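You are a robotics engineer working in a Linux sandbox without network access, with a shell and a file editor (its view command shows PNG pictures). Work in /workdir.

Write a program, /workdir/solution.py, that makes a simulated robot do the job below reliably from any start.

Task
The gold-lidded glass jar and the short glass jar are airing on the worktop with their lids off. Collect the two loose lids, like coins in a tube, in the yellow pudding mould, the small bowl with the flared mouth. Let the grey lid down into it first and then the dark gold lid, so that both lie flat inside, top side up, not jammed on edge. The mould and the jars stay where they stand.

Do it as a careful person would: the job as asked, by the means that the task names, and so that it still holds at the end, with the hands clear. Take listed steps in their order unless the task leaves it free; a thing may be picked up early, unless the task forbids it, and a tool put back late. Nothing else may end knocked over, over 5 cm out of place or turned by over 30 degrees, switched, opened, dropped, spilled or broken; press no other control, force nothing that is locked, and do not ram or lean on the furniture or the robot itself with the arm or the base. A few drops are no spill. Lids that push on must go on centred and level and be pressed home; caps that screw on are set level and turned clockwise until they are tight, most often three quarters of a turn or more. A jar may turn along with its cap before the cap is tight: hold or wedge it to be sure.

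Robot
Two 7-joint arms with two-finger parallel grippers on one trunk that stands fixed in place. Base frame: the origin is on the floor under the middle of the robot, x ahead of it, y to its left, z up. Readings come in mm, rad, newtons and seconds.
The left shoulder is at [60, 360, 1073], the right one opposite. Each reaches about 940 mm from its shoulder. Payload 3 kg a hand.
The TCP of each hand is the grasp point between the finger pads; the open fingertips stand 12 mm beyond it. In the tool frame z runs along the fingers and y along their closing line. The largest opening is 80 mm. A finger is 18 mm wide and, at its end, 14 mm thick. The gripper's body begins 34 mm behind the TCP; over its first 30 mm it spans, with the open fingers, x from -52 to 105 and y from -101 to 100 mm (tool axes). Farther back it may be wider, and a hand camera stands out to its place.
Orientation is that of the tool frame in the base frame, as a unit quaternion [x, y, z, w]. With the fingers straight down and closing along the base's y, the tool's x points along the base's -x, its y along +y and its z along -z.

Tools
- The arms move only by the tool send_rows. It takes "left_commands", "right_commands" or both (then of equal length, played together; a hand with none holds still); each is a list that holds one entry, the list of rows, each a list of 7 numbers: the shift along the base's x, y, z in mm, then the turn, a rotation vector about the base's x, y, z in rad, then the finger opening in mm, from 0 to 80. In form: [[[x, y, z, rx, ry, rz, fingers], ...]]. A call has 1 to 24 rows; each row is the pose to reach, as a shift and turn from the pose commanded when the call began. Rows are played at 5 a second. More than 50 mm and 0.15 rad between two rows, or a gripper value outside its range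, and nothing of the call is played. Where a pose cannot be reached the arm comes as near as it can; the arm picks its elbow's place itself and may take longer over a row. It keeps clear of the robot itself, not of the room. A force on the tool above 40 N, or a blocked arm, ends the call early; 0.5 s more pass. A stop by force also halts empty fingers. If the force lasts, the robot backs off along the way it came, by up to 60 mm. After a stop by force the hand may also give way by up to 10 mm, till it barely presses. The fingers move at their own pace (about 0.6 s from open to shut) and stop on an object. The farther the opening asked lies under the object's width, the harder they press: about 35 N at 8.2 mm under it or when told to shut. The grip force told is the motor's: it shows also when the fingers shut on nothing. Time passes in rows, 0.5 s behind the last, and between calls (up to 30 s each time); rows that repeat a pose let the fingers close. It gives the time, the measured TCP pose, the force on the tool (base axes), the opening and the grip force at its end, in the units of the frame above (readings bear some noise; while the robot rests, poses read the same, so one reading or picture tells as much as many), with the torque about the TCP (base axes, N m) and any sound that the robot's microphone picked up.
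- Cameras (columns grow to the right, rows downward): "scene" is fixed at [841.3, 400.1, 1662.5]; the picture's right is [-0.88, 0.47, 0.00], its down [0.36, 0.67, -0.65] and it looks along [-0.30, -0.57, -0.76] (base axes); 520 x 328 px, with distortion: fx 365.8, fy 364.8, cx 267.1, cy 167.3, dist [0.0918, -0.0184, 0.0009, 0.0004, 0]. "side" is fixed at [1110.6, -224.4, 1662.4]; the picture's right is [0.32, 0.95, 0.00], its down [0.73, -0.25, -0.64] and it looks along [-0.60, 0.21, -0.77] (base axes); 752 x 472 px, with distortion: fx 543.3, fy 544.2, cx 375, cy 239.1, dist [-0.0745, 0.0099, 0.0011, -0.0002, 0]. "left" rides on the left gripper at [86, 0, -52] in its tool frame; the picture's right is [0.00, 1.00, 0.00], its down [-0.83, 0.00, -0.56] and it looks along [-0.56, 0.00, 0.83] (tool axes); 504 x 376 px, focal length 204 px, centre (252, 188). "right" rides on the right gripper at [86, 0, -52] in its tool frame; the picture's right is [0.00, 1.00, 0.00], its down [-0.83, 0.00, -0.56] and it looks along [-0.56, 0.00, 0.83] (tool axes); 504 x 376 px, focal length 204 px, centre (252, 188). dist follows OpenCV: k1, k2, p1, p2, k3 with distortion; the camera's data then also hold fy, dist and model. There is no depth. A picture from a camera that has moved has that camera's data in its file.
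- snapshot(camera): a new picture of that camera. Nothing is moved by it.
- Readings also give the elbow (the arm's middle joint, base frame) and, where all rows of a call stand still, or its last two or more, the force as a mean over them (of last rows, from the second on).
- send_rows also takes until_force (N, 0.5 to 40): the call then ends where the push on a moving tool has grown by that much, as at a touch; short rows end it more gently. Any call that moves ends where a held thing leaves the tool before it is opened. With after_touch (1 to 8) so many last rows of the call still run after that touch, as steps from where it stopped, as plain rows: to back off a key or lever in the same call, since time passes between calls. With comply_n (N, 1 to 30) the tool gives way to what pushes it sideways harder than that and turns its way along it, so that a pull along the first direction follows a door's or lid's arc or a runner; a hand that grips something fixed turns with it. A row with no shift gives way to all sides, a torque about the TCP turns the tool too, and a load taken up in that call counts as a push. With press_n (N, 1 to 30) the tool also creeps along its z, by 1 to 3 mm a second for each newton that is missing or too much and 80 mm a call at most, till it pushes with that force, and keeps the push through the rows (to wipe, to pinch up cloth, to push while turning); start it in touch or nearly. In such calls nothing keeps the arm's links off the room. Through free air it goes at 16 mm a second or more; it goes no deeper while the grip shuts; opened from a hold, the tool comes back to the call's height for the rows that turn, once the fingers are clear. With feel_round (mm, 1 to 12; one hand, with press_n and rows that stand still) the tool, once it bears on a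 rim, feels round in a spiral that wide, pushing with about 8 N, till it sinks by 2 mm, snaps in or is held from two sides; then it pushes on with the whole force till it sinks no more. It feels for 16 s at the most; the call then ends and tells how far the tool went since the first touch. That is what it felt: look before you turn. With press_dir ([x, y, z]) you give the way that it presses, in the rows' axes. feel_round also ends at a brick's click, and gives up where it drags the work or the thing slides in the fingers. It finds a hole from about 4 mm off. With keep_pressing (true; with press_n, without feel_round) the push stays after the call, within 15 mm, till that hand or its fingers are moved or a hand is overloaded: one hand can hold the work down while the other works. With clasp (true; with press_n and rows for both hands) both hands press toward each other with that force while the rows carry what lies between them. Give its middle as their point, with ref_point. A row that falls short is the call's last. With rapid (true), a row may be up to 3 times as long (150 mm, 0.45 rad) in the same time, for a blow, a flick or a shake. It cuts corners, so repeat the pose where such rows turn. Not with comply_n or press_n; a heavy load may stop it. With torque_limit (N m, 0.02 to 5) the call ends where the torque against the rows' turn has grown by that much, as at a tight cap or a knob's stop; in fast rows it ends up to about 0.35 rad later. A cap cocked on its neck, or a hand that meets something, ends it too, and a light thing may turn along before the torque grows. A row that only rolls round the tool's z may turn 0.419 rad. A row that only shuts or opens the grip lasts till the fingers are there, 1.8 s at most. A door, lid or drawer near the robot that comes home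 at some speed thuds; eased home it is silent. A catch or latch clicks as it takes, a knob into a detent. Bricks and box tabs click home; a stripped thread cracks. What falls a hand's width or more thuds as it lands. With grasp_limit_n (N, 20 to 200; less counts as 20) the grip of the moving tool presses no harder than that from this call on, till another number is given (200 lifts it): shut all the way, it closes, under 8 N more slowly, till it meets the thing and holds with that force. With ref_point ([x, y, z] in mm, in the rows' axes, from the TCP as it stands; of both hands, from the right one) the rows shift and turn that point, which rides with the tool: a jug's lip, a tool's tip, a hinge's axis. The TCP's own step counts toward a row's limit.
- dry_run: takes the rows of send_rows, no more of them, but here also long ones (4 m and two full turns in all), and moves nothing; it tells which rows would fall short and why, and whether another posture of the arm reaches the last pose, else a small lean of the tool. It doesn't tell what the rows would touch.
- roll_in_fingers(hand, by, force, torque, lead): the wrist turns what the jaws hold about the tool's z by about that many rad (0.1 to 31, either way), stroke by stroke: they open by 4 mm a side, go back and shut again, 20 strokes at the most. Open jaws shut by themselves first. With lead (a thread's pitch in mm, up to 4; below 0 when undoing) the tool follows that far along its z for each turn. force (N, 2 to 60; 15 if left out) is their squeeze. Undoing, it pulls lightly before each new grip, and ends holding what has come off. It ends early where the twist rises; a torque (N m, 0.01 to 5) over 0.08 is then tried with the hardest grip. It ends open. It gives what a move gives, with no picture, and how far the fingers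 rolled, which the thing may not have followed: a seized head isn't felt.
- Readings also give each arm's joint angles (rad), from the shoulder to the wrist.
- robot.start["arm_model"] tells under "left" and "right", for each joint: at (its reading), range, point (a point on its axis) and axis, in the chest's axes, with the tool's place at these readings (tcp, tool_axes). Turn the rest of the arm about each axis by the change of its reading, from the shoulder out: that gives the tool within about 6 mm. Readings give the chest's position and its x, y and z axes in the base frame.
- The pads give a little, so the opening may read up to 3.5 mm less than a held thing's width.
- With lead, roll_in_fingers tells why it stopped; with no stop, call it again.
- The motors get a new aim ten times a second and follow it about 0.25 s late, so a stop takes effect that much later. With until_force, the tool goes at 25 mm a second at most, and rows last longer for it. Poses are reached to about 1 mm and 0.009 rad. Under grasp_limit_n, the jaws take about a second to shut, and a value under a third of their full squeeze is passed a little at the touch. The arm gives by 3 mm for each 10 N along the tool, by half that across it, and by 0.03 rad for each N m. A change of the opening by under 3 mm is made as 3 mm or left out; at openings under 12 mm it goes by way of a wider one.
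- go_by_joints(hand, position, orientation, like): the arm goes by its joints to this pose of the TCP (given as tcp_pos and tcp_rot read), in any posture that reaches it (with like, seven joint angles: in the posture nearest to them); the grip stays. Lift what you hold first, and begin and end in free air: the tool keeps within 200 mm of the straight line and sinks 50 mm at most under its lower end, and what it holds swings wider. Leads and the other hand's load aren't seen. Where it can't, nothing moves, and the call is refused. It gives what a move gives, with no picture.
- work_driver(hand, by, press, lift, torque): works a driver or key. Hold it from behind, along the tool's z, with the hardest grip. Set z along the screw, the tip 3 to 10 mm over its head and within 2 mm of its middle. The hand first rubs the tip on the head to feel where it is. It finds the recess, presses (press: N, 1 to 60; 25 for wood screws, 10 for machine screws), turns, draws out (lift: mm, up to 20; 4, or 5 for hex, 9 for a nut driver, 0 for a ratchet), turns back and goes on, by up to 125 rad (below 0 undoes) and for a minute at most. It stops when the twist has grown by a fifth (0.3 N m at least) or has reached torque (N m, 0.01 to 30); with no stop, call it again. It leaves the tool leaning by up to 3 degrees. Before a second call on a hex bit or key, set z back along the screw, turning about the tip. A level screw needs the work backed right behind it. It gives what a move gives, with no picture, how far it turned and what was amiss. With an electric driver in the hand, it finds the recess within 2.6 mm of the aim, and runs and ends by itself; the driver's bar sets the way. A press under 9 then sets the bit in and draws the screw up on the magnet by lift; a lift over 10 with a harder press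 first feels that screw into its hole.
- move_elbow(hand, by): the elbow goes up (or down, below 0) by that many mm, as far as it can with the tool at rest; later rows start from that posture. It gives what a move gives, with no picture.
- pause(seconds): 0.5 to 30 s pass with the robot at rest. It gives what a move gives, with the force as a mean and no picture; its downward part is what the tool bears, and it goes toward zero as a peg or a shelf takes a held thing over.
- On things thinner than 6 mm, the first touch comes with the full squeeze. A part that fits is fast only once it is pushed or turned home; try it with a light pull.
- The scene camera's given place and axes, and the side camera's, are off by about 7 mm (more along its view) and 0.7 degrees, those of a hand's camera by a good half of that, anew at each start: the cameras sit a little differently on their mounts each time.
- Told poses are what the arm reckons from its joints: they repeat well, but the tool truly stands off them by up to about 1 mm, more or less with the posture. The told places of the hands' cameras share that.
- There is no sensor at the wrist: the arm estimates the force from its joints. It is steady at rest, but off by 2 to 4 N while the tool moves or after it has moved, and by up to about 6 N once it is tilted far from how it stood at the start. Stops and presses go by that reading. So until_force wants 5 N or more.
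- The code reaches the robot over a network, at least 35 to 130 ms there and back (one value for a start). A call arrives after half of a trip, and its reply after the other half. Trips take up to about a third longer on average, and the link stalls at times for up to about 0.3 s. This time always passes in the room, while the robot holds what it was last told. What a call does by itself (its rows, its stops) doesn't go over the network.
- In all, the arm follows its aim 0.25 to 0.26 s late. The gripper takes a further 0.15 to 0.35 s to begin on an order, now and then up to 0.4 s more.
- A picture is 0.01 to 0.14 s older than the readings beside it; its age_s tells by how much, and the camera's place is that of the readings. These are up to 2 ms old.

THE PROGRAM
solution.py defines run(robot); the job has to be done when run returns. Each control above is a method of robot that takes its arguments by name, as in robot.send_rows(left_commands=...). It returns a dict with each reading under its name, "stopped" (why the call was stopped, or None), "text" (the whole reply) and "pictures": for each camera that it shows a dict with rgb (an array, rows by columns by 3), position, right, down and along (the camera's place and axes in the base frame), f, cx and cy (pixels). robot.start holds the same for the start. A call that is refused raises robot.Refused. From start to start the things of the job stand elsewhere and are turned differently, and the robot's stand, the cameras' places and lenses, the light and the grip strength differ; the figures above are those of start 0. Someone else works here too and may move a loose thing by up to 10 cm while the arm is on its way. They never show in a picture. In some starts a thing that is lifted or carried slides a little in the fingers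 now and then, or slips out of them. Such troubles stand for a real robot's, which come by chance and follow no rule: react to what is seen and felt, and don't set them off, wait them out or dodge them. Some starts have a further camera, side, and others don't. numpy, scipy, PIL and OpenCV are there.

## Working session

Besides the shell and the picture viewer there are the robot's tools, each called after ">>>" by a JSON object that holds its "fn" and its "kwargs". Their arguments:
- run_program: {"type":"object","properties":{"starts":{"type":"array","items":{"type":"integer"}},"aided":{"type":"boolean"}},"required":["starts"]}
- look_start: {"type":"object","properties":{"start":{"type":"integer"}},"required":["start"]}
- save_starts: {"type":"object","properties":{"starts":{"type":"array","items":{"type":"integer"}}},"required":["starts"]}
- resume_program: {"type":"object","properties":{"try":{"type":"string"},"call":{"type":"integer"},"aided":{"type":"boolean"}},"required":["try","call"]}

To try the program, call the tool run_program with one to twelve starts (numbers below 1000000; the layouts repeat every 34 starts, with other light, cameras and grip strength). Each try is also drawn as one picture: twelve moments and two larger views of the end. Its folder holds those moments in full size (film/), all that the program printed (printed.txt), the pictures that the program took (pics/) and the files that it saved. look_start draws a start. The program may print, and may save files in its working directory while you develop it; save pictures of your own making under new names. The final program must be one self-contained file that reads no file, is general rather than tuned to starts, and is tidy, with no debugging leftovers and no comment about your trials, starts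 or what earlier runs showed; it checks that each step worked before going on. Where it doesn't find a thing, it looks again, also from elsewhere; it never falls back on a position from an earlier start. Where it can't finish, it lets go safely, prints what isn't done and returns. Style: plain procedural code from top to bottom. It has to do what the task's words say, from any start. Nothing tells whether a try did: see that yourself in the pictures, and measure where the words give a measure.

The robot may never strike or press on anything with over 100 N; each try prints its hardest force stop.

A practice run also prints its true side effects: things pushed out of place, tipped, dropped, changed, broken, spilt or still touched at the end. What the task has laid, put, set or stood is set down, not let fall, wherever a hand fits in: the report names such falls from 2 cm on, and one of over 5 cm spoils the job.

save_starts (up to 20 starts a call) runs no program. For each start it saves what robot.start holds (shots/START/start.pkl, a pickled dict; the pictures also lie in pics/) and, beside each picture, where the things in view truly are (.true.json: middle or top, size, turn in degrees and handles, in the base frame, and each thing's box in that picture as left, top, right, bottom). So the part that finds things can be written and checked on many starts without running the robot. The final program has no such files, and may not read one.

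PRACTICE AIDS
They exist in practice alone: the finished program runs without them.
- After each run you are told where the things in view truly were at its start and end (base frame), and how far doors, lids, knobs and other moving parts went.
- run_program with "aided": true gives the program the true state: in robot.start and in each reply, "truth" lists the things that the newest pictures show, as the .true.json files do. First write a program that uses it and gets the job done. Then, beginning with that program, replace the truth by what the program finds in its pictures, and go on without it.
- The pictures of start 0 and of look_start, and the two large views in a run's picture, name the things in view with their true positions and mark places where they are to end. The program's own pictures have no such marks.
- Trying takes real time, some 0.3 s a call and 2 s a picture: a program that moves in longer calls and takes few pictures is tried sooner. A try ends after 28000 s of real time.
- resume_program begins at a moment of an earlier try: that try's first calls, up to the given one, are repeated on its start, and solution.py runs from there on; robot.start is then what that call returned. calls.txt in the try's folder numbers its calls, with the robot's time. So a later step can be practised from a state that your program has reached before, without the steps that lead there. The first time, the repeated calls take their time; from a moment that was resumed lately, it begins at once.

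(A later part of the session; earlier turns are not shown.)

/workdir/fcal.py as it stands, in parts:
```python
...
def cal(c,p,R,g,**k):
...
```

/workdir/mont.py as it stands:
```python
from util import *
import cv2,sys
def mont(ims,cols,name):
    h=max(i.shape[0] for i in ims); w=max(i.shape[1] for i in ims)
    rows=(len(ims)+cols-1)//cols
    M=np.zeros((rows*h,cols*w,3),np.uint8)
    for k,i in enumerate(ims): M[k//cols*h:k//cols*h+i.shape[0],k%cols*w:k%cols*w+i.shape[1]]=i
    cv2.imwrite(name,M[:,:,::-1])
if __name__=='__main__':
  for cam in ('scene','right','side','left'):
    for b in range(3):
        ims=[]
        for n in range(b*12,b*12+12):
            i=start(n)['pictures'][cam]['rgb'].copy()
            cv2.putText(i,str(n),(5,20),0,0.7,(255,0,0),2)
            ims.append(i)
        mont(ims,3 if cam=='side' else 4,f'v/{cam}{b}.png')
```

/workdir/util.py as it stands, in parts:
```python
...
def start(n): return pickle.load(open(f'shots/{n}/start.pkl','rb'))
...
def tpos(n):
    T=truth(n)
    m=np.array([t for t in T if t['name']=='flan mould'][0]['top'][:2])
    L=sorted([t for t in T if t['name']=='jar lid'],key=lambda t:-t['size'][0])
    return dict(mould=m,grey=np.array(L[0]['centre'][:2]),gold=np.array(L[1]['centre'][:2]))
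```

```bash
cd /workdir; cat > vis.py <<'E'
import cv2
import numpy as np
from scipy.ndimage import map_coordinates
from scipy.spatial.transform import Rotation
from scipy.special import expit

WORKTOP = 900.0
SHAPES = {"mould": (45.0, 58.5, 60.5), "grey": (34.3, 34.3, 12.0), "gold": (32.5, 32.5, 12.0)}
UP = np.array([0.0, 0.0, 1.0])


def project(picture, points):
    offset = np.asarray(points, float) - picture["position"]
    depth = np.maximum(offset @ picture["along"], 1.0)
    x, y = offset @ picture["right"] / depth, offset @ picture["down"] / depth
    if picture.get("dist") is not None:
        k1, k2, p1, p2, k3 = picture["dist"]
        r = np.minimum(x * x + y * y, 1.5)
        radial = 1 + k1 * r + k2 * r ** 2 + k3 * r ** 3
        x, y = (x * radial + 2 * p1 * x * y + p2 * (r + 2 * x * x),
                y * radial + 2 * p2 * x * y + p1 * (r + 2 * y * y))
    return np.stack([picture["cx"] - 0.5 + picture["f"] * x,
                     picture["cy"] - 0.5 + picture.get("fy", picture["f"]) * y], -1)


def sample(image, pixels):
    return map_coordinates(image, [pixels[..., 1], pixels[..., 0]], order=1, cval=0.0)


def add_colours(picture):
    logs = np.log(cv2.GaussianBlur(picture["rgb"].astype(np.float32), (0, 0), 0.8) + 6)
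    tones = np.dstack([logs[..., 1] - logs[..., 0], logs[..., 2] - logs[..., 1], logs[..., 1]])
    wood = np.array([-0.21, -0.32, 4.8])
    for width in (0.12, 0.06):
        green, blue, light = np.moveaxis(tones - wood, -1, 0)
        plain = (abs(green - 0.55 * blue) < width) & (abs(blue) < 0.12) & (abs(light) < 0.7)
        if plain.sum() > 500:
            wood = np.median(tones[plain], 0)
    green, blue, light = np.moveaxis(tones - wood, -1, 0)
    yellow = expit((green - 0.55 * blue - 0.10) / 0.015) * expit((0.0 - blue) / 0.02)
    picture["tones"] = (green, blue, light)
    picture["mould"] = yellow
    picture["gold"] = yellow * expit((green - 0.045) / 0.012) * expit((0.25 - light) / 0.05)
    picture["grey"] = (expit((green - 0.075) / 0.015) * expit((blue - 0.04) / 0.02)
                       * expit((0.33 - blue) / 0.03) * expit((0.3 - light) / 0.05))
    picture["wood"] = expit((0.07 - green) / 0.015) * (1 - yellow)
    picture["seen"] = np.ones(green.shape, np.float32)


def circle(centre, radius, axis=UP, count=72):
    first = np.cross([0.0, 1.0, 0.0], axis)
    first /= np.linalg.norm(first)
    angles = np.linspace(0, 2 * np.pi, count, endpoint=False)[:, None]
    return centre + radius * (np.cos(angles) * first + np.sin(angles) * np.cross(axis, first))


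def solid(name, centre, axis=UP):
    foot, top, height = SHAPES[name]
    return np.vstack([circle(centre - axis * height / 2, foot, axis), circle(centre + axis * height / 2, top, axis)])


def hide(picture, points):
    mask = picture["seen"].copy()
    hull = cv2.convexHull(np.clip(project(picture, points), -3000, 3000).round().astype(np.int32))
    cv2.fillConvexPoly(mask, hull, 0.0)
    cv2.polylines(mask, [hull], True, 0.0, 5)
    return dict(picture, seen=mask)


def search(picture, name):
    step, (_, radius, height) = 4.0, SHAPES[name]
    x, y = np.meshgrid(np.arange(400, 1150, step), np.arange(-600, 600, step), indexing="ij")
    pixels = project(picture, np.dstack([x, y, np.full(x.shape, WORKTOP + height)]))
    seen = sample(picture["seen"], pixels)
    span = np.arange(-20, 21) * step
    distance = np.hypot(*np.meshgrid(span, span))

    def mean(image, inner, outer):
        kernel = ((distance >= inner) & (distance <= outer)).astype(np.float32)
        kernel /= kernel.sum()
        share = cv2.filter2D(seen, -1, kernel, borderType=cv2.BORDER_CONSTANT)
        total = cv2.filter2D(sample(image, pixels) * seen, -1, kernel, borderType=cv2.BORDER_CONSTANT)
        return total / np.maximum(share, 0.4)

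    if name == "mould":
        score = mean(picture[name], 44, radius - 2) * (1 - mean(picture[name], radius + 2, radius + 14))
    else:
        score = mean(picture[name], 0, radius - 2) * mean(picture["wood"], radius + 4, radius + 20)
    found = []
    for _ in range(3):
        best = np.unravel_index(score.argmax(), score.shape)
        found.append((np.array([x[best], y[best], WORKTOP + height / 2]), score[best]))
        score[np.hypot(x - x[best], y - y[best]) < radius] = 0
    return found


def fit_outline(picture, name, centre, axis=UP, slack=(30, 30, 0.01, 1e-4, 1e-4), reaches=(12, 7, 4, 2.5, 2.5)):
    def model(change):
        return solid(name, centre + change[:3], Rotation.from_rotvec([*change[3:], 0]).apply(axis))

    change, slack = np.zeros(5), np.array(slack)
    scale = picture["f"] / np.linalg.norm(centre - picture["position"])
    for reach in reaches:
        corners = project(picture, model(change))
        hull = cv2.convexHull(corners.astype(np.float32), returnPoints=False)[:, 0]
        ends = np.roll(hull, -1)
        middles = (corners[hull] + corners[ends]) / 2
        normals = (corners[ends] - corners[hull]) @ [[0, -1], [1, 0]]
        normals /= np.linalg.norm(normals, axis=1, keepdims=True) + 1e-9
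        normals *= np.sign(np.sum(normals * (middles - middles.mean(0)), 1))[:, None]
        span = max(reach * scale, 2.0)
        steps = np.arange(-span, span + 0.01, 0.25)

        def profile(image, shift):
            return sample(image, middles[:, None] + normals[:, None] * (steps + shift)[:, None])

        contrast = np.sqrt(sum((weight * (profile(tone, 1) - profile(tone, -1))) ** 2
                               for weight, tone in zip((4.0, 2.0, 0.5), picture["tones"])))
        contrast *= 0.1 + np.clip(profile(picture[name], -2.5) - profile(picture[name], 2.5), 0, 1)
        contrast *= profile(picture["seen"], -2) * profile(picture["seen"], 2) > 0.99
        best = (contrast * np.exp(-0.5 * (steps / span) ** 2)).argmax(1)
        peak = contrast[np.arange(len(best)), best]
        near = np.clip(contrast - 0.6 * peak[:, None], 0, None) * (abs(steps - steps[best][:, None]) <= 1.5)
        gaps = near @ steps / (near.sum(1) + 1e-9)
        visible = sample(picture["seen"], middles - 2 * normals) * sample(picture["seen"], middles + 2 * normals) > 0.99
        weight = visible * np.clip((peak - 0.04) / 0.08, 0, 1)
        slopes = np.zeros((len(hull), 5))
        for index, nudge in enumerate((0.1, 0.1, 0.1, 0.002, 0.002)):
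            moved = project(picture, model(change + nudge * np.eye(5)[index]))
            slopes[:, index] = np.sum(((moved[hull] + moved[ends]) / 2 - middles) * normals, 1) / nudge
        update = np.zeros(5)
        for tolerance in np.geomspace(span, max(span / 5, 0.7), 6):
            trust = weight / (1 + ((gaps - slopes @ update) / tolerance) ** 2) ** 2 / 8
            update = np.linalg.solve((slopes.T * trust) @ slopes + np.diag(slack ** -2.0),
                                     (slopes.T * trust) @ gaps - change / slack ** 2)
        change = change + update
    agrees = (weight > 0.3) & (abs(gaps - slopes @ update) < max(1.5 * scale, 1.2))
    return {"centre": centre + change[:3], "axis": Rotation.from_rotvec([*change[3:], 0]).apply(axis),
            "agreeing": agrees.sum() / max(visible.sum(), 1), "visible": visible.mean(),
            "dbg": (middles, normals, gaps, weight, agrees, scale)}
E
cat > ev1.py <<'E'
from util import *
import vis,time
from fcal import cal,Rot
from vis import *
def fingers(c,p,R,g):
    for s in (-1,1):
        for (z0,a0,b0),(z1,a1,b1) in (((12,0,15),(-6,0,15)),((-6,0,15),(-34,10,28))):
            c=hide(c,p+R.apply([[x,s*(g/2+y),z] for x in (-11,11) for z,y in ((z0,a0),(z0,b0),(z1,a1),(z1,b1))]))
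    return hide(c,p+R.apply([[x,y,z] for x in (-22,22) for y in (-101,101) for z in (-34,-50)]))
if __name__=='__main__':
  res={}
  t0=time.time()
  for n in range(40):
    s=start(n);t=tpos(n)
    for cam,c in s['pictures'].items():
        c=dict(c);add_colours(c)
        if cam in('left','right'):
            p,R=np.array(s[cam+'_tcp_pos']),Rot.from_quat(s[cam+'_tcp_rot'])
            d,_=cal(c,p,R,80);c['position']=c['position']-R.apply(d); c=fingers(c,p,R,80)
        for name in ('mould','grey','gold'):
            F=search(c,name);tr=None;fa=(0,0,0,0)
            for ce,sc in F:
                f=fit_outline(c,name,ce); e=f['centre'][:2]-t[name]
                if np.linalg.norm(e)<35:
                    if tr is None: tr=(sc,f['agreeing'],f['visible'],*e)
                elif sc*f['agreeing']>fa[0]*fa[1]: fa=(sc,f['agreeing'],*(f['centre'][:2]-t['grey']))
            if tr is None or tr[0]<0.4 or tr[1]<0.6 or fa[0]*fa[1]>0.2: print(n,cam,name,np.round(tr,2) if tr else None,np.round(fa,2))
            if tr: res.setdefault((name,cam in('left','right')),[]).append(tr)
            if name=='mould' and tr: c=hide(c,solid('mould',np.array([*(t['mould']+tr[3:]),930.2])))
  np.set_printoptions(precision=2,suppress=True)
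  for k,v in res.items(): print(k,len(v),np.percentile(v,10,axis=0),np.median(v,0),np.std(v,0)[3:],np.abs(v).max(0)[3:])
  print(time.time()-t0)
E
python3 ev1.py
```

```text
0 scene grey [ 0.92  0.7   1.    6.53 -5.97] [ 4.7000e-01  6.7000e-01  4.0893e+02 -5.7585e+02]
0 right grey [ 0.93  0.55  1.   -2.08 -4.83] [  0.49   0.55 389.   303.04]
0 left grey [0.93 0.95 1.   2.19 0.27] [ 5.2000e-01  9.2000e-01  4.2002e+02 -5.6029e+02]
0 side grey [ 0.58  0.53  1.   -9.39  5.6 ] [   0.49    0.38 -192.2  -292.02]
0 side gold [ 0.45  0.51  1.   -9.01  0.  ] [0 0 0 0]
1 right mould [  0.46   0.1    0.54 -23.03 -16.62] [ 5.200e-01  2.200e-01 -2.634e+02  6.973e+01]
1 right grey [ 0.35  0.67  0.73  4.06 -0.75] [  0.43   0.38 334.72 328.61]
1 right gold [ 0.22  0.54  1.   10.76  2.17] [0 0 0 0]
1 left grey [ 0.91  0.85  1.   -0.6   0.15] [  0.58   0.5  168.07 319.27]
1 side gold [0.91 0.55 1.   8.8  7.08] [0 0 0 0]
2 scene grey [  0.53   0.47   1.    10.55 -10.48] [   0.52    0.34 -179.89 -245.62]
2 scene gold [ 0.19  0.47  1.   -1.08 -8.99] [0 0 0 0]
2 left grey [ 0.62  0.53  1.   -3.11 -4.89] [  0.43   0.58  51.31 292.37]
2 left gold [ 0.57  0.54  0.96 -2.63  2.68] [0 0 0 0]
3 scene grey [ 0.56  0.51  1.   16.02 -4.2 ] [ 6.0000e-01  3.8000e-01 -4.1028e+02  2.3347e+02]
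3 scene gold [  0.24   0.41   1.     5.48 -12.56] [0 0 0 0]
3 right grey [ 0.9   0.58  1.    2.4  -2.05] [  0.49   0.51 311.67 219.32]
3 right gold [0.89 0.58 1.   5.52 3.32] [0 0 0 0]
3 left grey [ 0.73  0.57  1.    7.58 -0.81] [  0.55   0.62 111.65 292.79]
3 side grey [ 0.9   0.57  1.   -1.3  -3.28] [ 3.4000e-01  1.9000e-01 -1.8439e+02 -6.2599e+02]
4 scene grey [0.69 0.5  1.   4.11 2.53] [   0.43    0.36 -172.18  -36.64]
4 right grey [0.93 0.69 1.   8.52 0.25] [ 6.3000e-01  4.9000e-01  4.3929e+02 -5.5996e+02]
4 left grey [0.9  0.66 1.   2.88 1.96] [  0.66   0.65 138.59 312.71]
4 side grey [ 0.77  0.54  1.    3.97 -6.69] [ 3.8000e-01  2.8000e-01 -1.8648e+02 -4.9269e+02]
4 side gold [ 0.64  0.54  1.    1.89 -3.89] [0 0 0 0]
5 scene grey [ 0.9   0.59  1.   18.04 -3.79] [ 3.0000e-01  1.9000e-01 -1.7131e+02 -5.3162e+02]
5 right grey [  0.8    0.5    1.    -6.59 -12.12] [ 6.4000e-01  4.5000e-01  4.1274e+02 -4.5940e+02]
5 right gold [ 0.69  0.55  1.    1.34 -2.63] [0 0 0 0]
5 left grey [ 0.85  0.73  1.    4.98 -0.85] [  0.56   0.49 171.88 278.53]
5 side grey [  0.64   0.5    1.   -10.93  -6.69] [   0.53    0.45 -192.28   15.58]
5 side gold [ 0.42  0.51  1.   -3.53 -3.11] [0 0 0 0]
6 right grey [0.94 0.68 1.   0.44 3.98] [ 6.1000e-01  4.9000e-01  4.1609e+02 -5.4706e+02]
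6 left grey [0.86 0.59 1.   5.96 3.66] [  0.67   0.79 119.28 305.1 ]
6 side grey [ 0.9   0.54  1.   -2.83 -3.19] [ 5.0000e-01  3.5000e-01 -3.6195e+02 -6.0167e+02]
6 side gold [ 0.88  0.59  1.    0.17 -3.03] [0 0 0 0]
7 scene grey [ 0.9   0.54  1.   -3.07  4.49] [  0.37   0.33 -87.4  228.11]
7 scene gold [ 0.83  0.57  1.    2.03 13.28] [0 0 0 0]
7 right grey [ 0.94  0.62  1.   -0.21 -3.94] [   0.57    0.47  421.53 -453.2 ]
7 left grey [ 0.56  0.54  1.    3.48 -2.15] [0 0 0 0]
7 side grey [ 0.93  0.58  1.    3.97 -7.72] [ 3.1000e-01  2.3000e-01 -1.8166e+02 -3.7465e+02]
8 scene grey [ 0.8   0.54  1.   -4.64  1.69] [   0.58    0.31 -181.2    51.94]
8 scene gold [ 0.66  0.5   1.    5.49 13.49] [0 0 0 0]
8 right grey [ 0.96  1.    0.54  2.67 -0.46] [   0.66    0.54  429.4  -287.96]
8 left grey [0.93 0.92 1.   5.18 1.11] [ 6.0000e-01  4.6000e-01  4.2199e+02 -4.7022e+02]
8 side grey [ 0.9   0.54  1.   -0.92  0.18] [ 3.4000e-01  1.6000e-01 -1.8887e+02 -4.5276e+02]
9 scene grey [ 0.64  0.54  1.   -2.84  0.85] [   0.51    0.38 -181.54   10.73]
9 right grey [ 0.96  0.98  0.65  3.19 -1.57] [   0.67    0.57  428.14 -288.12]
9 left grey [ 0.94  0.96  1.   -2.87 -1.1 ] [ 5.2000e-01  5.9000e-01  4.0903e+02 -6.9412e+02]
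9 side grey [ 0.92  0.57  1.   -1.09 -3.97] [ 3.0000e-01  1.8000e-01 -1.8485e+02 -6.7750e+01]
10 scene grey [0.43 0.46 1.   4.66 0.02] [   0.39    0.32 -308.17 -168.93]
10 scene gold [ 0.12  0.36  1.   -6.98 -3.97] [ 4.0000e-02  1.0000e-02  3.4800e+01 -3.0201e+02]
10 right grey [ 0.9   0.59  1.   -0.17 -4.49] [  0.33   0.46 264.4  224.28]
10 left grey [ 0.43  0.57  1.   -2.27  4.73] [  0.36   0.46 156.52 344.93]
10 left gold [ 0.34  1.    0.46 -1.72  4.67] [0 0 0 0]
10 side mould [0.74 0.59 1.   3.04 8.72] [ 3.1000e-01  5.0000e-02 -3.0130e+01 -2.0484e+02]
10 side grey None [ 5.2000e-01  3.6000e-01 -1.8492e+02 -3.7838e+02]
10 side gold [ 0.13  0.41  1.   -4.86 15.09] [0 0 0 0]
11 scene grey [ 0.7   0.55  1.    1.66 12.83] [   0.47    0.35 -178.12 -224.47]
11 scene gold [ 0.2   0.47  1.   -9.6   5.81] [0 0 0 0]
11 right grey [ 0.94  0.64  1.    3.51 -0.98] [   0.66    0.54  423.86 -294.01]
11 left grey [0.94 1.   1.   2.27 0.95] [ 6.0000e-01  4.6000e-01  4.2481e+02 -5.5493e+02]
11 side grey [ 0.88  0.59  1.   -8.42 13.9 ] [ 4.1000e-01  3.3000e-01  4.1948e+02 -2.4267e+02]
12 scene grey [  0.81   0.59   1.    -8.49 -11.53] [ 6.8000e-01  4.1000e-01  3.8761e+02 -4.7039e+02]
12 right grey [ 0.94  0.81  0.8  -0.36 -0.53] [   0.56    0.46  418.56 -452.19]
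12 left grey [ 0.36  0.43  1.    2.53 -5.89] [4.1000e-01 6.0000e-01 2.9068e+02 4.3959e+02]
12 left gold [ 0.31  0.47  1.    3.31 -0.67] [0 0 0 0]
12 side grey [ 0.86  0.55  1.    0.46 -5.58] [ 3.5000e-01  2.8000e-01 -1.8921e+02 -3.7945e+02]
13 scene grey [ 0.88  0.58  1.   -2.98  6.6 ] [  0.36   0.23 -72.6  229.46]
13 right grey [ 0.93  0.61  1.   -0.38 -6.32] [   0.66    0.47  415.36 -456.9 ]
13 left grey [0.93 0.96 1.   2.05 2.6 ] [   0.65    0.92  418.71 -548.9 ]
13 side grey [ 0.93  0.66  1.   -5.5  -3.68] [ 7.0000e-01  3.9000e-01  3.9030e+02 -4.6756e+02]
14 scene grey [ 0.54  0.47  1.   -6.15 -5.31] [   0.42    0.38 -198.78 -173.28]
14 scene gold [  0.23   0.45   1.   -18.26  -5.81] [0 0 0 0]
14 right grey [ 0.65  1.    0.2  -0.87 -0.66] [   0.65    0.5   421.5  -289.56]
14 left grey [0.9  0.81 1.   4.34 0.27] [ 6.1000e-01  4.6000e-01  4.2281e+02 -4.7541e+02]
14 side grey [0.76 0.66 1.   3.58 4.27] [ 5.3000e-01  4.6000e-01  3.9380e+02 -5.5182e+02]
15 scene grey [  0.63   0.5    1.   -16.32  -4.56] [   0.46    0.38 -206.9  -323.02]
15 scene gold [  0.32   0.49   1.   -27.73   2.64] [0 0 0 0]
15 right grey [0.92 0.58 1.   1.71 0.08] [  0.5    0.53 319.01 236.48]
15 left mould None [   0.46    0.24  -23.13 -221.55]
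15 left grey [0.86 0.55 1.   8.49 6.79] [  0.53   0.86  81.63 315.91]
15 side grey [ 0.76  0.59  1.   -7.6  -0.72] [   0.44    0.3  -193.52   20.53]
15 side gold [ 0.9   0.59  1.   -6.12  2.29] [0 0 0 0]
16 scene mould [0.71 0.41 1.   4.59 1.48] [   0.31    0.14  -74.81 -111.53]
16 scene grey None [   0.67    0.34 -177.65  113.66]
16 scene gold [ 0.14  0.36  1.    1.72 -2.59] [0 0 0 0]
16 right grey [ 0.94  0.58  1.   -4.16 -9.12] [  0.47   0.59 304.44 210.44]
16 left grey [ 0.44  0.5   1.   -1.22  6.19] [ 1.5000e-01  3.6000e-01 -8.3200e+00  2.7005e+02]
16 side grey [ 0.61  0.49  1.    5.59 -4.53] [   0.53    0.33 -183.8  -252.24]
16 side gold [ 0.31  0.5   1.   -6.32 -1.15] [0 0 0 0]
17 scene mould [ 0.71  0.5   1.   10.1   6.09] [   0.24    0.31   -4.64 -138.61]
17 scene grey None [  0.59   0.33 -63.59 236.11]
17 scene gold [ 0.09  0.26  1.   -1.83 -2.26] [0 0 0 0]
17 right grey [ 0.92  0.71  0.78  2.78 -5.95] [ 5.7000e-01  4.3000e-01  4.1890e+02 -4.6393e+02]
17 right gold [ 0.89  0.59  1.    5.9  -1.65] [0 0 0 0]
17 left grey [ 0.92  0.96  1.    0.6  -0.48] [ 6.1000e-01  4.7000e-01  4.1371e+02 -5.5339e+02]
18 scene grey [  0.87   0.57   1.   -10.29   7.54] [   0.41    0.3  -188.82   88.93]
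18 scene gold [ 0.76  0.53  1.   -6.21 23.25] [0 0 0 0]
18 right grey [ 0.95  0.62  1.   -1.04 -1.15] [   0.68    0.49  408.2  -453.23]
18 left grey [0.9  0.7  1.   7.07 3.44] [  0.62   0.64 137.76 299.35]
18 side grey [ 0.61  0.51  1.   -1.91  3.22] [   0.39    0.34 -297.51 -211.39]
18 side gold [  0.43   0.53   1.   -13.92   1.91] [0 0 0 0]
19 scene grey [ 0.6   0.59  0.92 -5.72  4.55] [   0.56    0.35 -190.38 -219.99]
19 scene gold [  0.46   0.53   1.   -13.45   1.39] [0 0 0 0]
19 right mould None [ 3.0000e-01  2.3000e-01 -2.8238e+02  2.4430e+01]
19 right grey [ 0.87  0.53  1.   -5.24 -6.75] [4.7000e-01 2.8000e-01 3.2876e+02 3.1123e+02]
19 left grey [ 0.83  0.57  1.    4.04 -0.2 ] [  0.57   0.5   98.54 267.88]
19 left gold [ 0.8   0.51  1.    5.   -4.59] [0 0 0 0]
19 side gold [ 0.35  0.53  1.   -3.6   2.66] [0 0 0 0]
20 scene grey [0.68 0.49 1.   1.49 8.95] [   0.45    0.34 -189.41  -57.45]
20 scene gold [ 0.48  0.51  1.    0.24 13.34] [ 1.5000e-01  9.0000e-02 -2.1130e+01 -2.7781e+02]
20 right grey [ 0.95  0.62  1.    4.03 -2.53] [   0.62    0.57  423.21 -291.97]
20 left grey [0.92 0.61 1.   0.82 4.21] [  0.61   0.67 145.21 323.72]
20 side grey None [ 4.4000e-01  4.1000e-01 -2.0164e+02 -4.9585e+02]
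20 side gold [ 0.18  0.45  1.   -9.33  2.72] [ 5.0000e-02  7.0000e-02 -2.7720e+01 -3.3421e+02]
21 scene grey [ 0.83  0.53  1.   -6.94  1.08] [ 3.3000e-01  2.7000e-01 -2.0583e+02 -4.2531e+02]
21 right grey [0.9  0.79 0.84 6.09 3.09] [  0.45   0.47 287.7  237.42]
21 left grey [0.72 0.49 1.   4.53 3.42] [  0.47   0.57  55.21 307.54]
21 side gold [  0.68   0.59   1.     7.12 -13.07] [0 0 0 0]
22 scene grey [ 0.84  0.55  1.   10.33 -4.79] [ 3.5000e-01  2.8000e-01 -1.8306e+02 -4.0121e+02]
22 right grey [ 0.94  0.98  0.59 -3.   -4.9 ] [  0.5    0.53 304.76 214.25]
22 left grey [ 0.83  0.51  1.    4.88 -0.63] [  0.52   0.6  113.73 305.88]
22 side grey [ 0.64  0.53  1.   -0.55 -5.44] [   0.6     0.38 -181.91   16.91]
22 side gold [0.36 0.51 1.   7.39 1.43] [0 0 0 0]
23 right grey [0.87 0.58 1.   1.93 0.39] [  0.45   0.38 337.61 310.58]
23 left grey [ 0.83  0.45  1.   -2.96 -2.44] [  0.49   0.32  -3.93 231.33]
23 left gold [ 0.83  0.58  1.   -8.21  4.23] [0 0 0 0]
23 side grey None [   0.42    0.32 -188.02  -70.65]
23 side gold [ 0.09  0.31  1.   -8.26 -7.71] [0 0 0 0]
24 scene grey [ 0.92  0.58  1.   -2.04  4.13] [ 3.4000e-01  1.5000e-01 -4.2402e+02 -2.6800e+00]
24 scene gold [ 0.89  0.59  1.    1.9  17.58] [0 0 0 0]
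24 right mould None [ 3.700e-01  2.600e-01 -2.874e+02  1.484e+01]
24 right grey [0.91 0.85 0.65 5.73 1.  ] [  0.41   0.59 232.04 229.29]
24 right gold [0.88 0.59 1.   9.54 2.57] [0 0 0 0]
24 left grey [ 0.94  0.86  1.    2.52 -1.82] [  0.56   0.46 155.44 301.01]
24 side gold [ 0.51  0.5   1.   -6.9   3.  ] [0 0 0 0]
25 scene grey None [   0.51    0.47 -196.64 -327.18]
25 scene gold [  0.19   0.49   1.   -11.01  13.29] [0 0 0 0]
25 right grey [0.92 0.62 1.   2.62 2.4 ] [   0.51    0.47  423.39 -452.08]
25 left grey [0.83 0.58 1.   7.4  1.19] [  0.56   0.7  107.61 283.78]
25 side mould [ 0.64  0.49  1.    5.5  -2.6 ] [ 3.5000e-01  1.2000e-01  5.5580e+01 -2.3606e+02]
25 side grey None [ 4.2000e-01  3.6000e-01 -3.6843e+02 -4.0519e+02]
25 side gold [ 0.07  0.1   0.69  3.47 -1.24] [0 0 0 0]
26 scene grey [  0.49   0.54   1.     8.65 -17.28] [ 4.9000e-01  3.8000e-01 -1.8090e+02 -4.0275e+02]
26 scene gold [  0.46   0.55   1.    10.37 -11.57] [ 1.3000e-01  5.0000e-02  3.5810e+01 -3.3293e+02]
26 right grey [ 0.91  0.67  0.81 -2.28  0.17] [  0.55   0.58 318.01 223.19]
26 left grey [0.93 0.54 1.   6.68 0.18] [  0.53   0.57 145.57 310.01]
26 side grey [ 0.92  0.55  1.    5.7  -2.25] [ 3.0000e-01  1.6000e-01 -1.7897e+02 -2.7292e+02]
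27 scene grey [ 0.48  0.49  1.   12.41  3.47] [   0.4     0.35 -177.07 -185.62]
27 scene gold [ 0.11  0.38  1.   -0.94  4.22] [0 0 0 0]
27 right grey [ 0.95  0.98  0.65 -2.04 -0.2 ] [ 5.9000e-01  4.7000e-01  4.1764e+02 -5.4688e+02]
27 left grey [0.93 0.89 1.   3.4  1.99] [ 5.9000e-01  4.6000e-01  4.1503e+02 -4.6944e+02]
27 side grey [ 0.94  0.58  1.   -3.17  2.2 ] [ 3.0000e-01  1.2000e-01 -1.8793e+02 -3.2891e+02]
28 scene grey [ 0.92  0.78  1.   -0.09 -6.02] [   0.79    0.68  399.78 -472.71]
28 right grey [ 0.92  0.61  1.   -1.08 -7.87] [ 5.9000e-01  4.6000e-01  4.2616e+02 -5.5575e+02]
28 left grey [0.64 0.42 1.   4.21 2.55] [ 4.1000e-01  5.0000e-01  4.1014e+02 -5.4081e+02]
28 side grey [ 0.92  0.58  1.    0.54 -6.62] [ 3.200e-01  1.500e-01 -1.819e+02  2.356e+01]
29 left grey [0.92 0.58 1.   2.24 2.61] [  0.61   0.54  88.83 280.73]
29 side grey [ 0.52  0.51  1.    3.14 -3.2 ] [ 5.1000e-01  3.0000e-01 -3.7949e+02 -6.0849e+02]
29 side gold [ 0.41  0.49  1.   -4.92  2.1 ] [0 0 0 0]
30 scene grey [ 0.6   0.51  1.   -0.62 -9.94] [   0.42    0.74 -163.66 -206.92]
30 scene gold [  0.44   0.51   1.   -10.89  -3.66] [0 0 0 0]
30 right grey [0.95 0.74 1.   5.21 2.52] [ 5.5000e-01  4.5000e-01  4.2395e+02 -4.5860e+02]
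30 left grey [ 0.93  0.68  1.    3.4  -3.45] [  0.7    0.76 105.27 282.46]
30 side grey [ 0.91  0.54  1.   -1.88  5.62] [  0.41   0.34 -78.8  233.99]
30 side gold [ 0.86  0.58  1.    3.56 11.14] [0 0 0 0]
31 scene grey [ 0.51  0.47  1.   -7.36 -0.77] [   0.4     0.39 -197.34 -146.07]
31 scene gold [  0.29   0.47   1.   -19.84  -4.1 ] [ 9.0000e-02  9.0000e-02 -3.2030e+01 -2.9308e+02]
31 right grey [0.94 0.7  1.   4.49 1.4 ] [ 5.4000e-01  9.1000e-01  1.6620e+02 -6.6128e+02]
31 left grey [ 0.87  0.81  1.    5.63 -1.13] [  0.64   0.64 149.67 297.56]
32 scene grey [  0.42   0.41   1.    -0.5  -11.89] [   0.52    0.39 -194.17 -212.92]
32 scene gold [  0.31   0.39   1.   -11.68 -10.73] [0 0 0 0]
32 right mould None [   0.53    0.16   16.17 -154.67]
32 right grey [ 0.29  0.45  1.   -7.92 -9.33] [  0.32   0.46 287.79 237.45]
32 right gold [ 0.21  0.55  1.    2.46 -3.52] [0 0 0 0]
32 left grey [0.59 0.5  1.   2.25 2.37] [3.3000e-01 3.8000e-01 1.2620e+02 3.4701e+02]
32 left gold [0.62 0.45 1.   1.9  0.61] [0 0 0 0]
32 side grey None [   0.61    0.39 -222.74  206.84]
32 side gold [ 0.19  0.41  1.   -8.75 -4.2 ] [0 0 0 0]
33 scene mould [ 0.81  0.53  1.   10.3  -1.98] [ 2.7000e-01  8.0000e-02 -8.7000e-01 -1.6754e+02]
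33 scene grey [ 0.61  0.47  1.   14.76 -9.73] [ 4.9000e-01  2.3000e-01 -1.7366e+02 -3.1305e+02]
33 scene gold [ 0.48  0.5   1.   12.58 -1.84] [0 0 0 0]
33 right grey [ 0.94  0.64  1.    2.18 -3.52] [   0.62    0.54  429.26 -287.26]
33 left grey [ 0.89  0.69  1.    1.43 -2.07] [  0.56   0.55 170.03 288.96]
33 side grey [ 0.94  0.59  1.    6.59 -4.07] [   0.63    0.6   409.23 -562.03]
34 scene grey None [   0.55    0.38 -191.84 -180.14]
34 scene gold [  0.22   0.5    1.   -13.34  -4.12] [ 7.0000e-02  3.0000e-02 -1.4410e+01 -3.4532e+02]
34 right grey [0.95 0.77 1.   9.58 3.39] [ 6.3000e-01  4.5000e-01  4.1918e+02 -5.5644e+02]
34 left grey [0.95 1.   1.   3.97 0.13] [ 5.8000e-01  4.7000e-01  4.1758e+02 -4.7375e+02]
35 scene grey None [   0.68    0.42 -185.32  132.66]
35 scene gold [  0.07   0.27   1.    -4.13 -14.54] [0 0 0 0]
35 right grey [ 0.93  0.88  0.57  1.96 -4.02] [  0.53   0.49 352.15 257.34]
35 right gold [0.9  0.58 1.   3.21 1.16] [0 0 0 0]
35 left grey [ 0.62  0.5   1.   -2.58  8.85] [  0.4    0.59 109.28 352.66]
35 left gold [ 0.68  0.45  1.   -3.73 12.85] [0 0 0 0]
35 side grey [ 0.42  0.53  0.84 12.04 -9.29] [ 4.7000e-01  3.4000e-01 -3.7681e+02 -2.4704e+02]
35 side gold [ 0.35  0.5   1.    3.   -1.05] [0 0 0 0]
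36 scene grey [  0.6    0.54   1.   -18.63   7.98] [   0.42    0.35 -200.2    14.67]
36 scene gold [  0.33   0.5    1.   -21.02  -2.99] [0 0 0 0]
36 right gold [0.9  0.57 1.   4.93 4.08] [0 0 0 0]
36 left grey [ 0.67  0.47  1.    1.59 -0.54] [  0.52   0.48 178.18 335.49]
36 side grey [ 0.95  0.54  1.   -5.27  4.93] [ 3.1000e-01  1.6000e-01 -1.8918e+02 -5.2788e+02]
37 left grey None [  0.41   0.41  78.7  295.01]
37 left gold None [2.6000e-01 6.2000e-01 2.9354e+02 3.7693e+02]
37 side grey [ 0.91  0.58  1.   -7.05 -1.51] [   0.32    0.3  -191.16 -260.83]
38 scene grey [ 0.91  0.55  1.    4.3  -0.88] [   0.3     0.19 -179.55 -100.53]
38 right grey [0.93 0.81 0.7  2.21 7.2 ] [   0.69    0.62  432.99 -287.46]
38 left grey [ 0.94  1.    1.    3.09 -1.59] [ 6.3000e-01  4.6000e-01  4.2476e+02 -4.8273e+02]
38 side grey [ 0.94  0.96  1.    1.91 -3.49] [ 7.3000e-01  3.6000e-01  4.1114e+02 -7.0123e+02]
39 scene grey [ 0.52  0.54  1.   -3.71  9.3 ] [   0.52    0.41 -195.81 -278.2 ]
39 scene gold [  0.4    0.5    1.   -12.25  10.27] [0 0 0 0]
39 right grey [ 0.93  0.72  1.    2.59 -2.45] [ 4.9000e-01  4.5000e-01  4.2252e+02 -4.5659e+02]
39 left grey [0.92 0.95 1.   1.9  2.81] [   0.61    0.53  415.42 -461.08]
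39 side grey [ 0.52  0.51  1.   -9.68 -5.69] [ 6.4000e-01  3.2000e-01  3.8974e+02 -4.4707e+02]
39 side gold [ 0.43  0.55  1.   -7.9  -5.17] [0 0 0 0]
('mould', False) 80 [ 0.71  0.62  1.   -9.19 -7.94] [ 0.8   0.8   1.   -0.44 -0.53] [7.   6.45] [19.49 15.23]
('grey', False) 70 [ 0.52  0.49  1.   -9.41 -9.34] [ 0.81  0.55  1.   -0.86 -3.2 ] [7.25 6.26] [18.63 17.28]
('gold', False) 80 [  0.17   0.4    1.   -12.35  -9.28] [ 0.65  0.56  1.   -2.39 -0.32] [8.16 7.79] [27.73 23.25]
('mould', True) 76 [ 0.65  0.84  0.74 -0.31 -4.27] [0.74 0.96 1.   2.89 0.01] [4.08 3.5 ] [23.03 16.62]
('grey', True) 79 [ 0.62  0.5   0.69 -2.97 -5.9 ] [ 0.92  0.67  1.    2.25 -0.46] [3.62 3.99] [ 9.58 12.12]
('gold', True) 79 [ 0.57  0.56  0.64 -1.56 -2.4 ] [0.9  0.78 1.   3.17 0.71] [3.26 3.37] [10.76 12.85]
28.620533227920532
```

```bash
cd /workdir; cat > dbg.py <<'E'
from util import *
from mont import mont
import vis
def tile(c,f,name,size=300):
    mid,nor,gaps,w,ag,sc=f['dbg']
    ce=mid.mean(0); r=max(np.abs(mid-ce).max()*1.5,25); s=size/(2*r)
    M=np.array([[s,0,size/2-s*ce[0]],[0,s,size/2-s*ce[1]]])
    a=cv2.warpAffine(c['rgb'],M,(size,size),flags=cv2.INTER_CUBIC)
    b=cv2.warpAffine((np.dstack([c[name],c['wood']*0.6,1-c['seen']])*255).astype(np.uint8),M,(size,size))
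    for m,n,g,ww,k in zip(mid,nor,gaps,w,ag):
        q=M@[*m,1];cv2.circle(a,tuple(q.round().astype(int).tolist()),0,(0,255,255),-1)
        if ww>0.1:
            q=M@[*(m+n*g),1];cv2.circle(a,tuple(q.round().astype(int).tolist()),1,(0,255,0) if k else (255,0,0),-1)
    return np.vstack([a,b])
E
python3 -c "
from dbg import *
from vis import *
from ev1 import *
ims=[]
for n,cam,name in ((2,'scene','gold'),(16,'scene','grey'),(16,'scene','mould'),(3,'right','grey'),(1,'right','gold'),(12,'left','grey'),(5,'right','gold'),(25,'side','gold'),(20,'side','grey'),(8,'left','mould'),(4,'left','grey'),(32,'right','grey')):
    c=dict(start(n)['pictures'][cam]);add_colours(c);t=tpos(n)
    f=fit_outline(c,name,np.array([*t[name],900+SHAPES[name][2]/2]));ims.append(tile(c,f,name))
mont(ims,6,'v/a.png')
"
```

```text
(no output)
```

View /workdir/v/a.png

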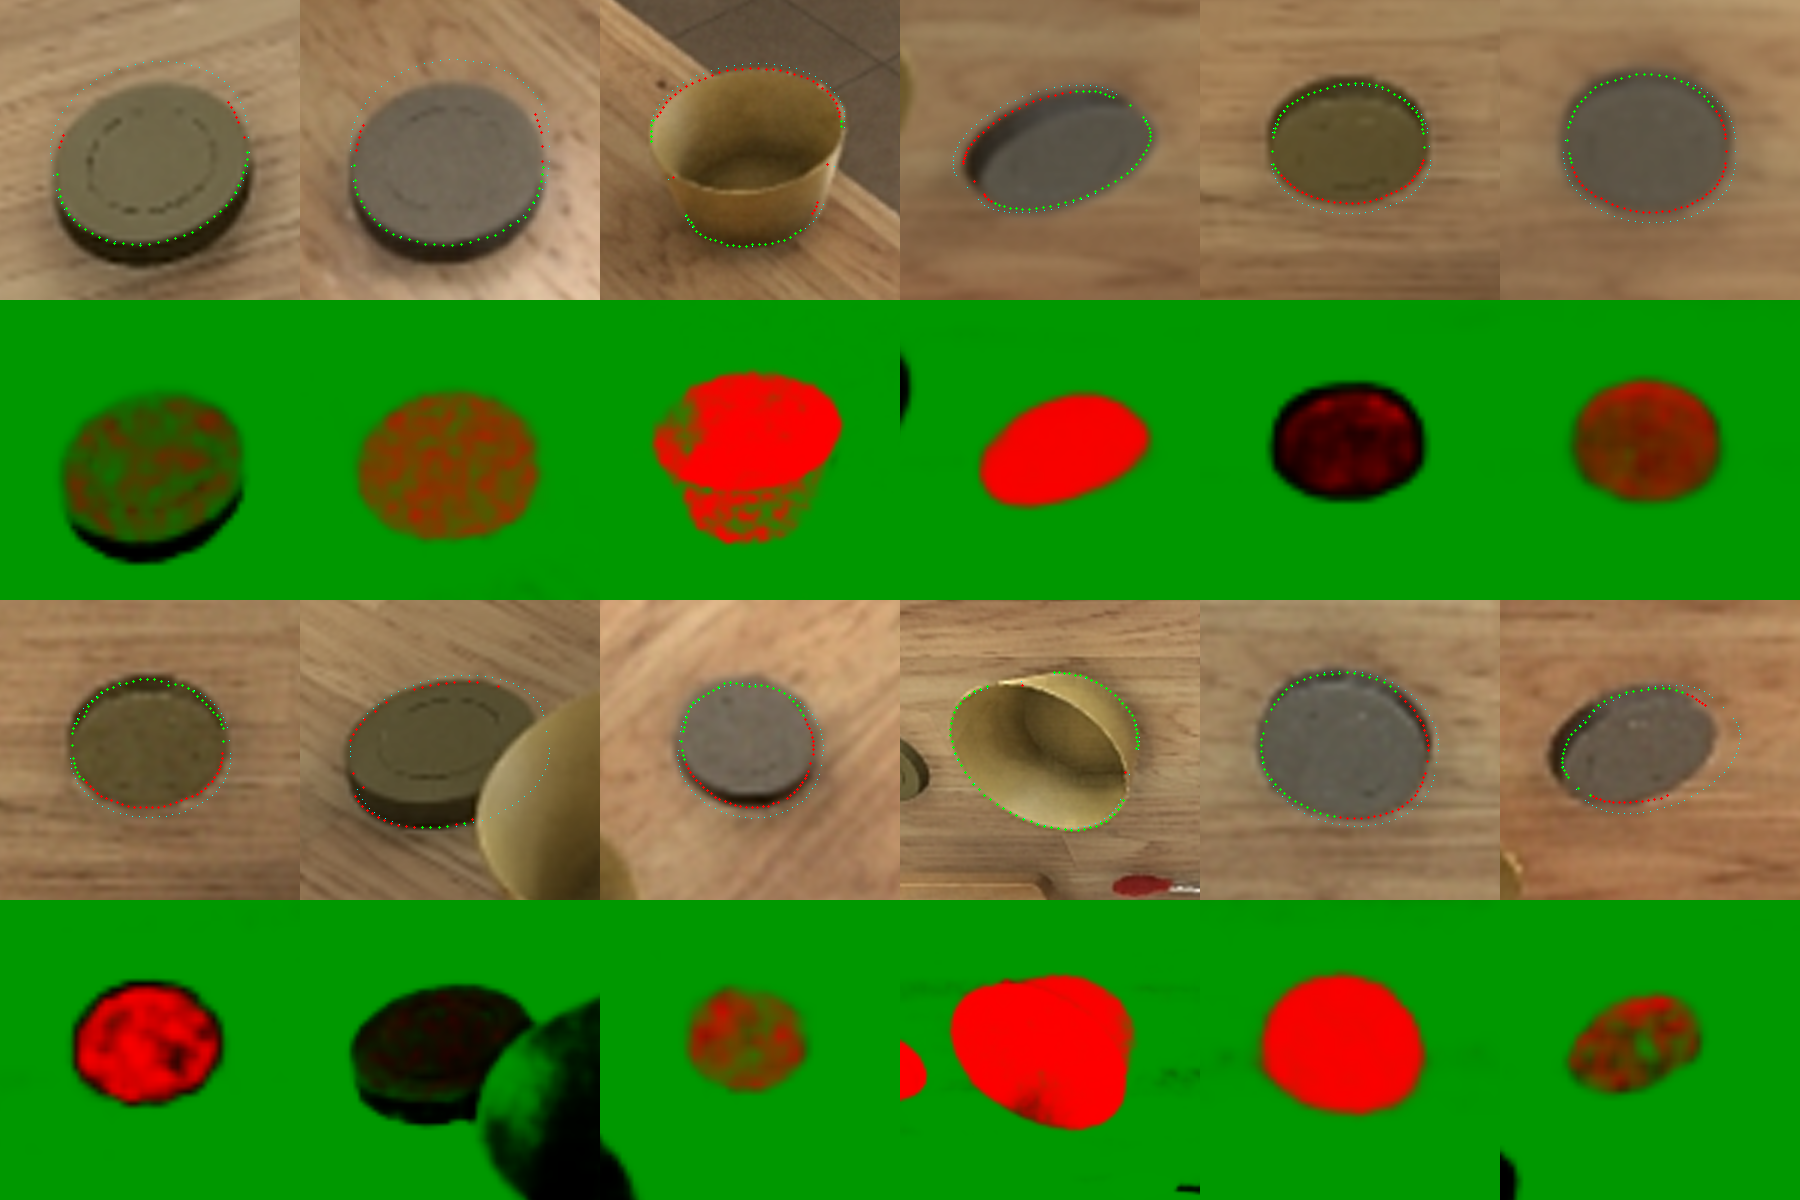

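```bash
cd /workdir; python3 - <<'E'
s=open('vis.py').read()
old=s[s.index("    wood = np.array([-0.21"):s.index("    green, blue, light = np.moveaxis(tones - wood, -1, 0)\n    yellow")]
new='''    x, y = np.meshgrid(np.arange(620, 1000, 5.0), np.arange(-450, 400, 5.0))
    pixels = project(picture, np.dstack([x, y, np.full(x.shape, WORKTOP)]))
    spots = np.stack([sample(tones[..., k], pixels).ravel() for k in range(3)], 1)
    wood = np.array([-0.21, -0.32, 4.8])
    for width in (0.13, 0.06):
        green, blue, light = (spots - wood).T
        plain = (abs(green - 0.55 * blue) < width) & (abs(blue) < 0.14) & (abs(light) < 0.7)
        if plain.sum() > 50:
            wood = np.median(spots[plain], 0)
'''
open('vis.py','w').write(s.replace(old,new))
s=open('ev1.py').read()
s=s.replace("if tr is None or tr[0]<0.4 or tr[1]<0.6 or fa[0]*fa[1]>0.2: print(","if tr is None or tr[0]<0.45 or tr[1]<0.55 or fa[0]*fa[1]>0.4: print(").replace("  res={}\n","  res={};np.set_printoptions(precision=2,suppress=True)\n")
open('ev1.py','w').write(s)
E
python3 ev1.py | tail -50
```

```text
4 scene grey [0.91 0.54 1.   4.3  2.65] [   0.37    0.28 -171.52  -37.68]
4 right grey [0.91 0.8  1.   9.25 1.89] [   0.65    0.65  445.15 -291.57]
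5 left grey [ 0.92  1.    1.    3.99 -1.15] [   0.59    0.73  400.03 -712.46]
6 left grey [0.92 0.8  1.   5.5  2.75] [  0.6    0.73 118.93 305.38]
7 left grey [0.91 0.86 1.   2.57 2.65] [  0.58   1.   100.7  269.59]
10 scene grey [ 0.89  0.53  1.   -6.7   1.92] [   0.49    0.45 -394.81 -496.57]
10 right grey [ 0.93  0.7   1.    0.05 -3.76] [   0.63    0.7   308.76 -109.16]
10 side grey [0.91 0.54 1.   5.11 4.97] [   0.32    0.23 -185.83 -614.12]
11 left grey [0.92 1.   1.   2.16 0.83] [   0.54    0.82  412.55 -686.98]
12 left grey [ 0.93  0.61  1.    3.75 -0.37] [   0.47    0.87  425.45 -560.79]
13 left grey [0.92 1.   1.   1.62 2.11] [   0.67    0.92  418.55 -549.25]
14 scene grey [ 0.89  0.54  1.   -7.72 -5.8 ] [  0.36   0.18 -82.76 214.79]
15 scene grey [  0.9    0.53   1.   -17.62  -3.82] [   0.47    0.4  -394.27 -597.66]
15 left mould [  0.56   0.14   0.66 -11.31  31.5 ] [   0.47    0.24  -23.36 -221.47]
15 left grey [0.92 0.73 1.   7.79 6.06] [   0.59    0.83  263.13 -193.53]
16 scene mould [0.73 0.43 1.   5.25 1.03] [   0.33    0.11  -72.95 -111.  ]
16 scene gold [ 0.87  0.5   1.    9.86 12.68] [0 0 0 0]
16 side grey [ 0.87  0.53  1.    4.67 -4.17] [   0.42    0.41 -426.83  151.93]
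17 scene mould [0.8  0.53 1.   4.95 2.05] [  0.29   0.08  85.15 -94.23]
17 scene gold [ 0.86  0.47  1.   11.18 10.25] [0 0 0 0]
18 scene gold [ 0.86  0.54  1.   -6.53 22.51] [0 0 0 0]
18 side grey [ 0.9   0.53  1.   -9.88  9.94] [   0.46    0.35 -379.69 -498.66]
19 right mould None [  0.26   0.55 -41.9  233.13]
20 scene grey [ 0.91  0.54  1.   -7.91  7.2 ] [   0.45    0.36 -333.3  -434.61]
20 side grey [  0.89   0.59   1.   -10.66  -1.09] [   0.5     0.96  191.34 -612.1 ]
22 side grey [ 0.72  0.49  1.   -0.35 -5.27] [   0.42    0.32 -428.17 -372.94]
23 left grey [ 0.93  0.53  1.   -3.38 -0.36] [  0.57   0.33 -16.46 225.94]
23 side grey [ 0.94  0.53  1.   -8.55 -2.09] [   0.47    0.38  150.77 -657.89]
24 right mould None [   0.54    0.28 -287.5    14.41]
28 scene grey [ 0.86  1.    1.    0.79 -5.32] [   0.79    0.74  399.69 -472.64]
30 left grey [ 0.93  0.88  1.    3.04 -3.29] [   0.6     0.84  419.64 -567.71]
30 side grey [ 0.87  0.54  1.   -1.78  5.61] [  0.45   0.26 -69.92 233.55]
31 scene grey [ 0.9   0.54  1.   -8.31 -1.  ] [   0.45    0.39 -364.93 -510.75]
31 right grey [0.94 0.85 1.   4.91 2.89] [   0.58    0.91  166.03 -661.34]
32 scene grey [  0.85   0.5    1.    -1.31 -11.37] [   0.38    0.27 -191.51 -230.44]
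32 right mould None [   0.58    0.16   18.46 -152.58]
32 side gold [ 0.87  0.53  1.   -3.31 13.  ] [0 0 0 0]
33 scene grey [ 0.9   0.53  1.   13.56 -9.64] [   0.4     0.36 -337.53 -582.45]
34 scene grey [ 0.88  0.54  1.   -5.53 -9.91] [   0.32    0.32 -189.28 -186.91]
34 left grey [0.94 1.   1.   3.81 0.09] [   0.61    0.67  395.14 -705.45]
35 scene grey [ 0.85  0.54  1.   -7.18 -9.52] [   0.34    0.36 -413.06 -395.71]
37 left grey [ 0.9   0.49  1.   -3.33 -0.99] [  0.58   0.47  10.84 265.33]
37 left gold [ 0.33  1.    0.22 -6.97 10.65] [   0.12    0.06  -24.49 -342.17]
('mould', False) 80 [ 0.74  0.71  1.   -9.1  -7.9 ] [ 0.8   0.88  1.   -0.48 -0.26] [6.84 6.43] [19.92 15.21]
('grey', False) 80 [ 0.81  0.53  1.   -9.79 -8.9 ] [ 0.9   0.59  1.   -2.02 -2.31] [6.99 6.57] [18.03 16.71]
('gold', False) 80 [ 0.77  0.59  1.   -9.27 -8.87] [ 0.9   0.77  1.   -0.07 -0.24] [7.   7.27] [16.47 22.51]
('mould', True) 77 [ 0.62  0.83  0.72 -0.52 -4.13] [0.71 0.97 1.   2.71 0.11] [4.3  5.02] [22.87 31.5 ]
('grey', True) 80 [ 0.91  0.62  0.7  -2.96 -4.46] [ 0.93  0.79  1.    2.21 -0.26] [3.43 3.48] [ 9.88 10.61]
('gold', True) 80 [ 0.89  0.71  0.61 -1.25 -3.23] [0.91 0.96 1.   2.99 0.56] [3.18 3.53] [ 8.83 11.7 ]
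26.93771719932556
```

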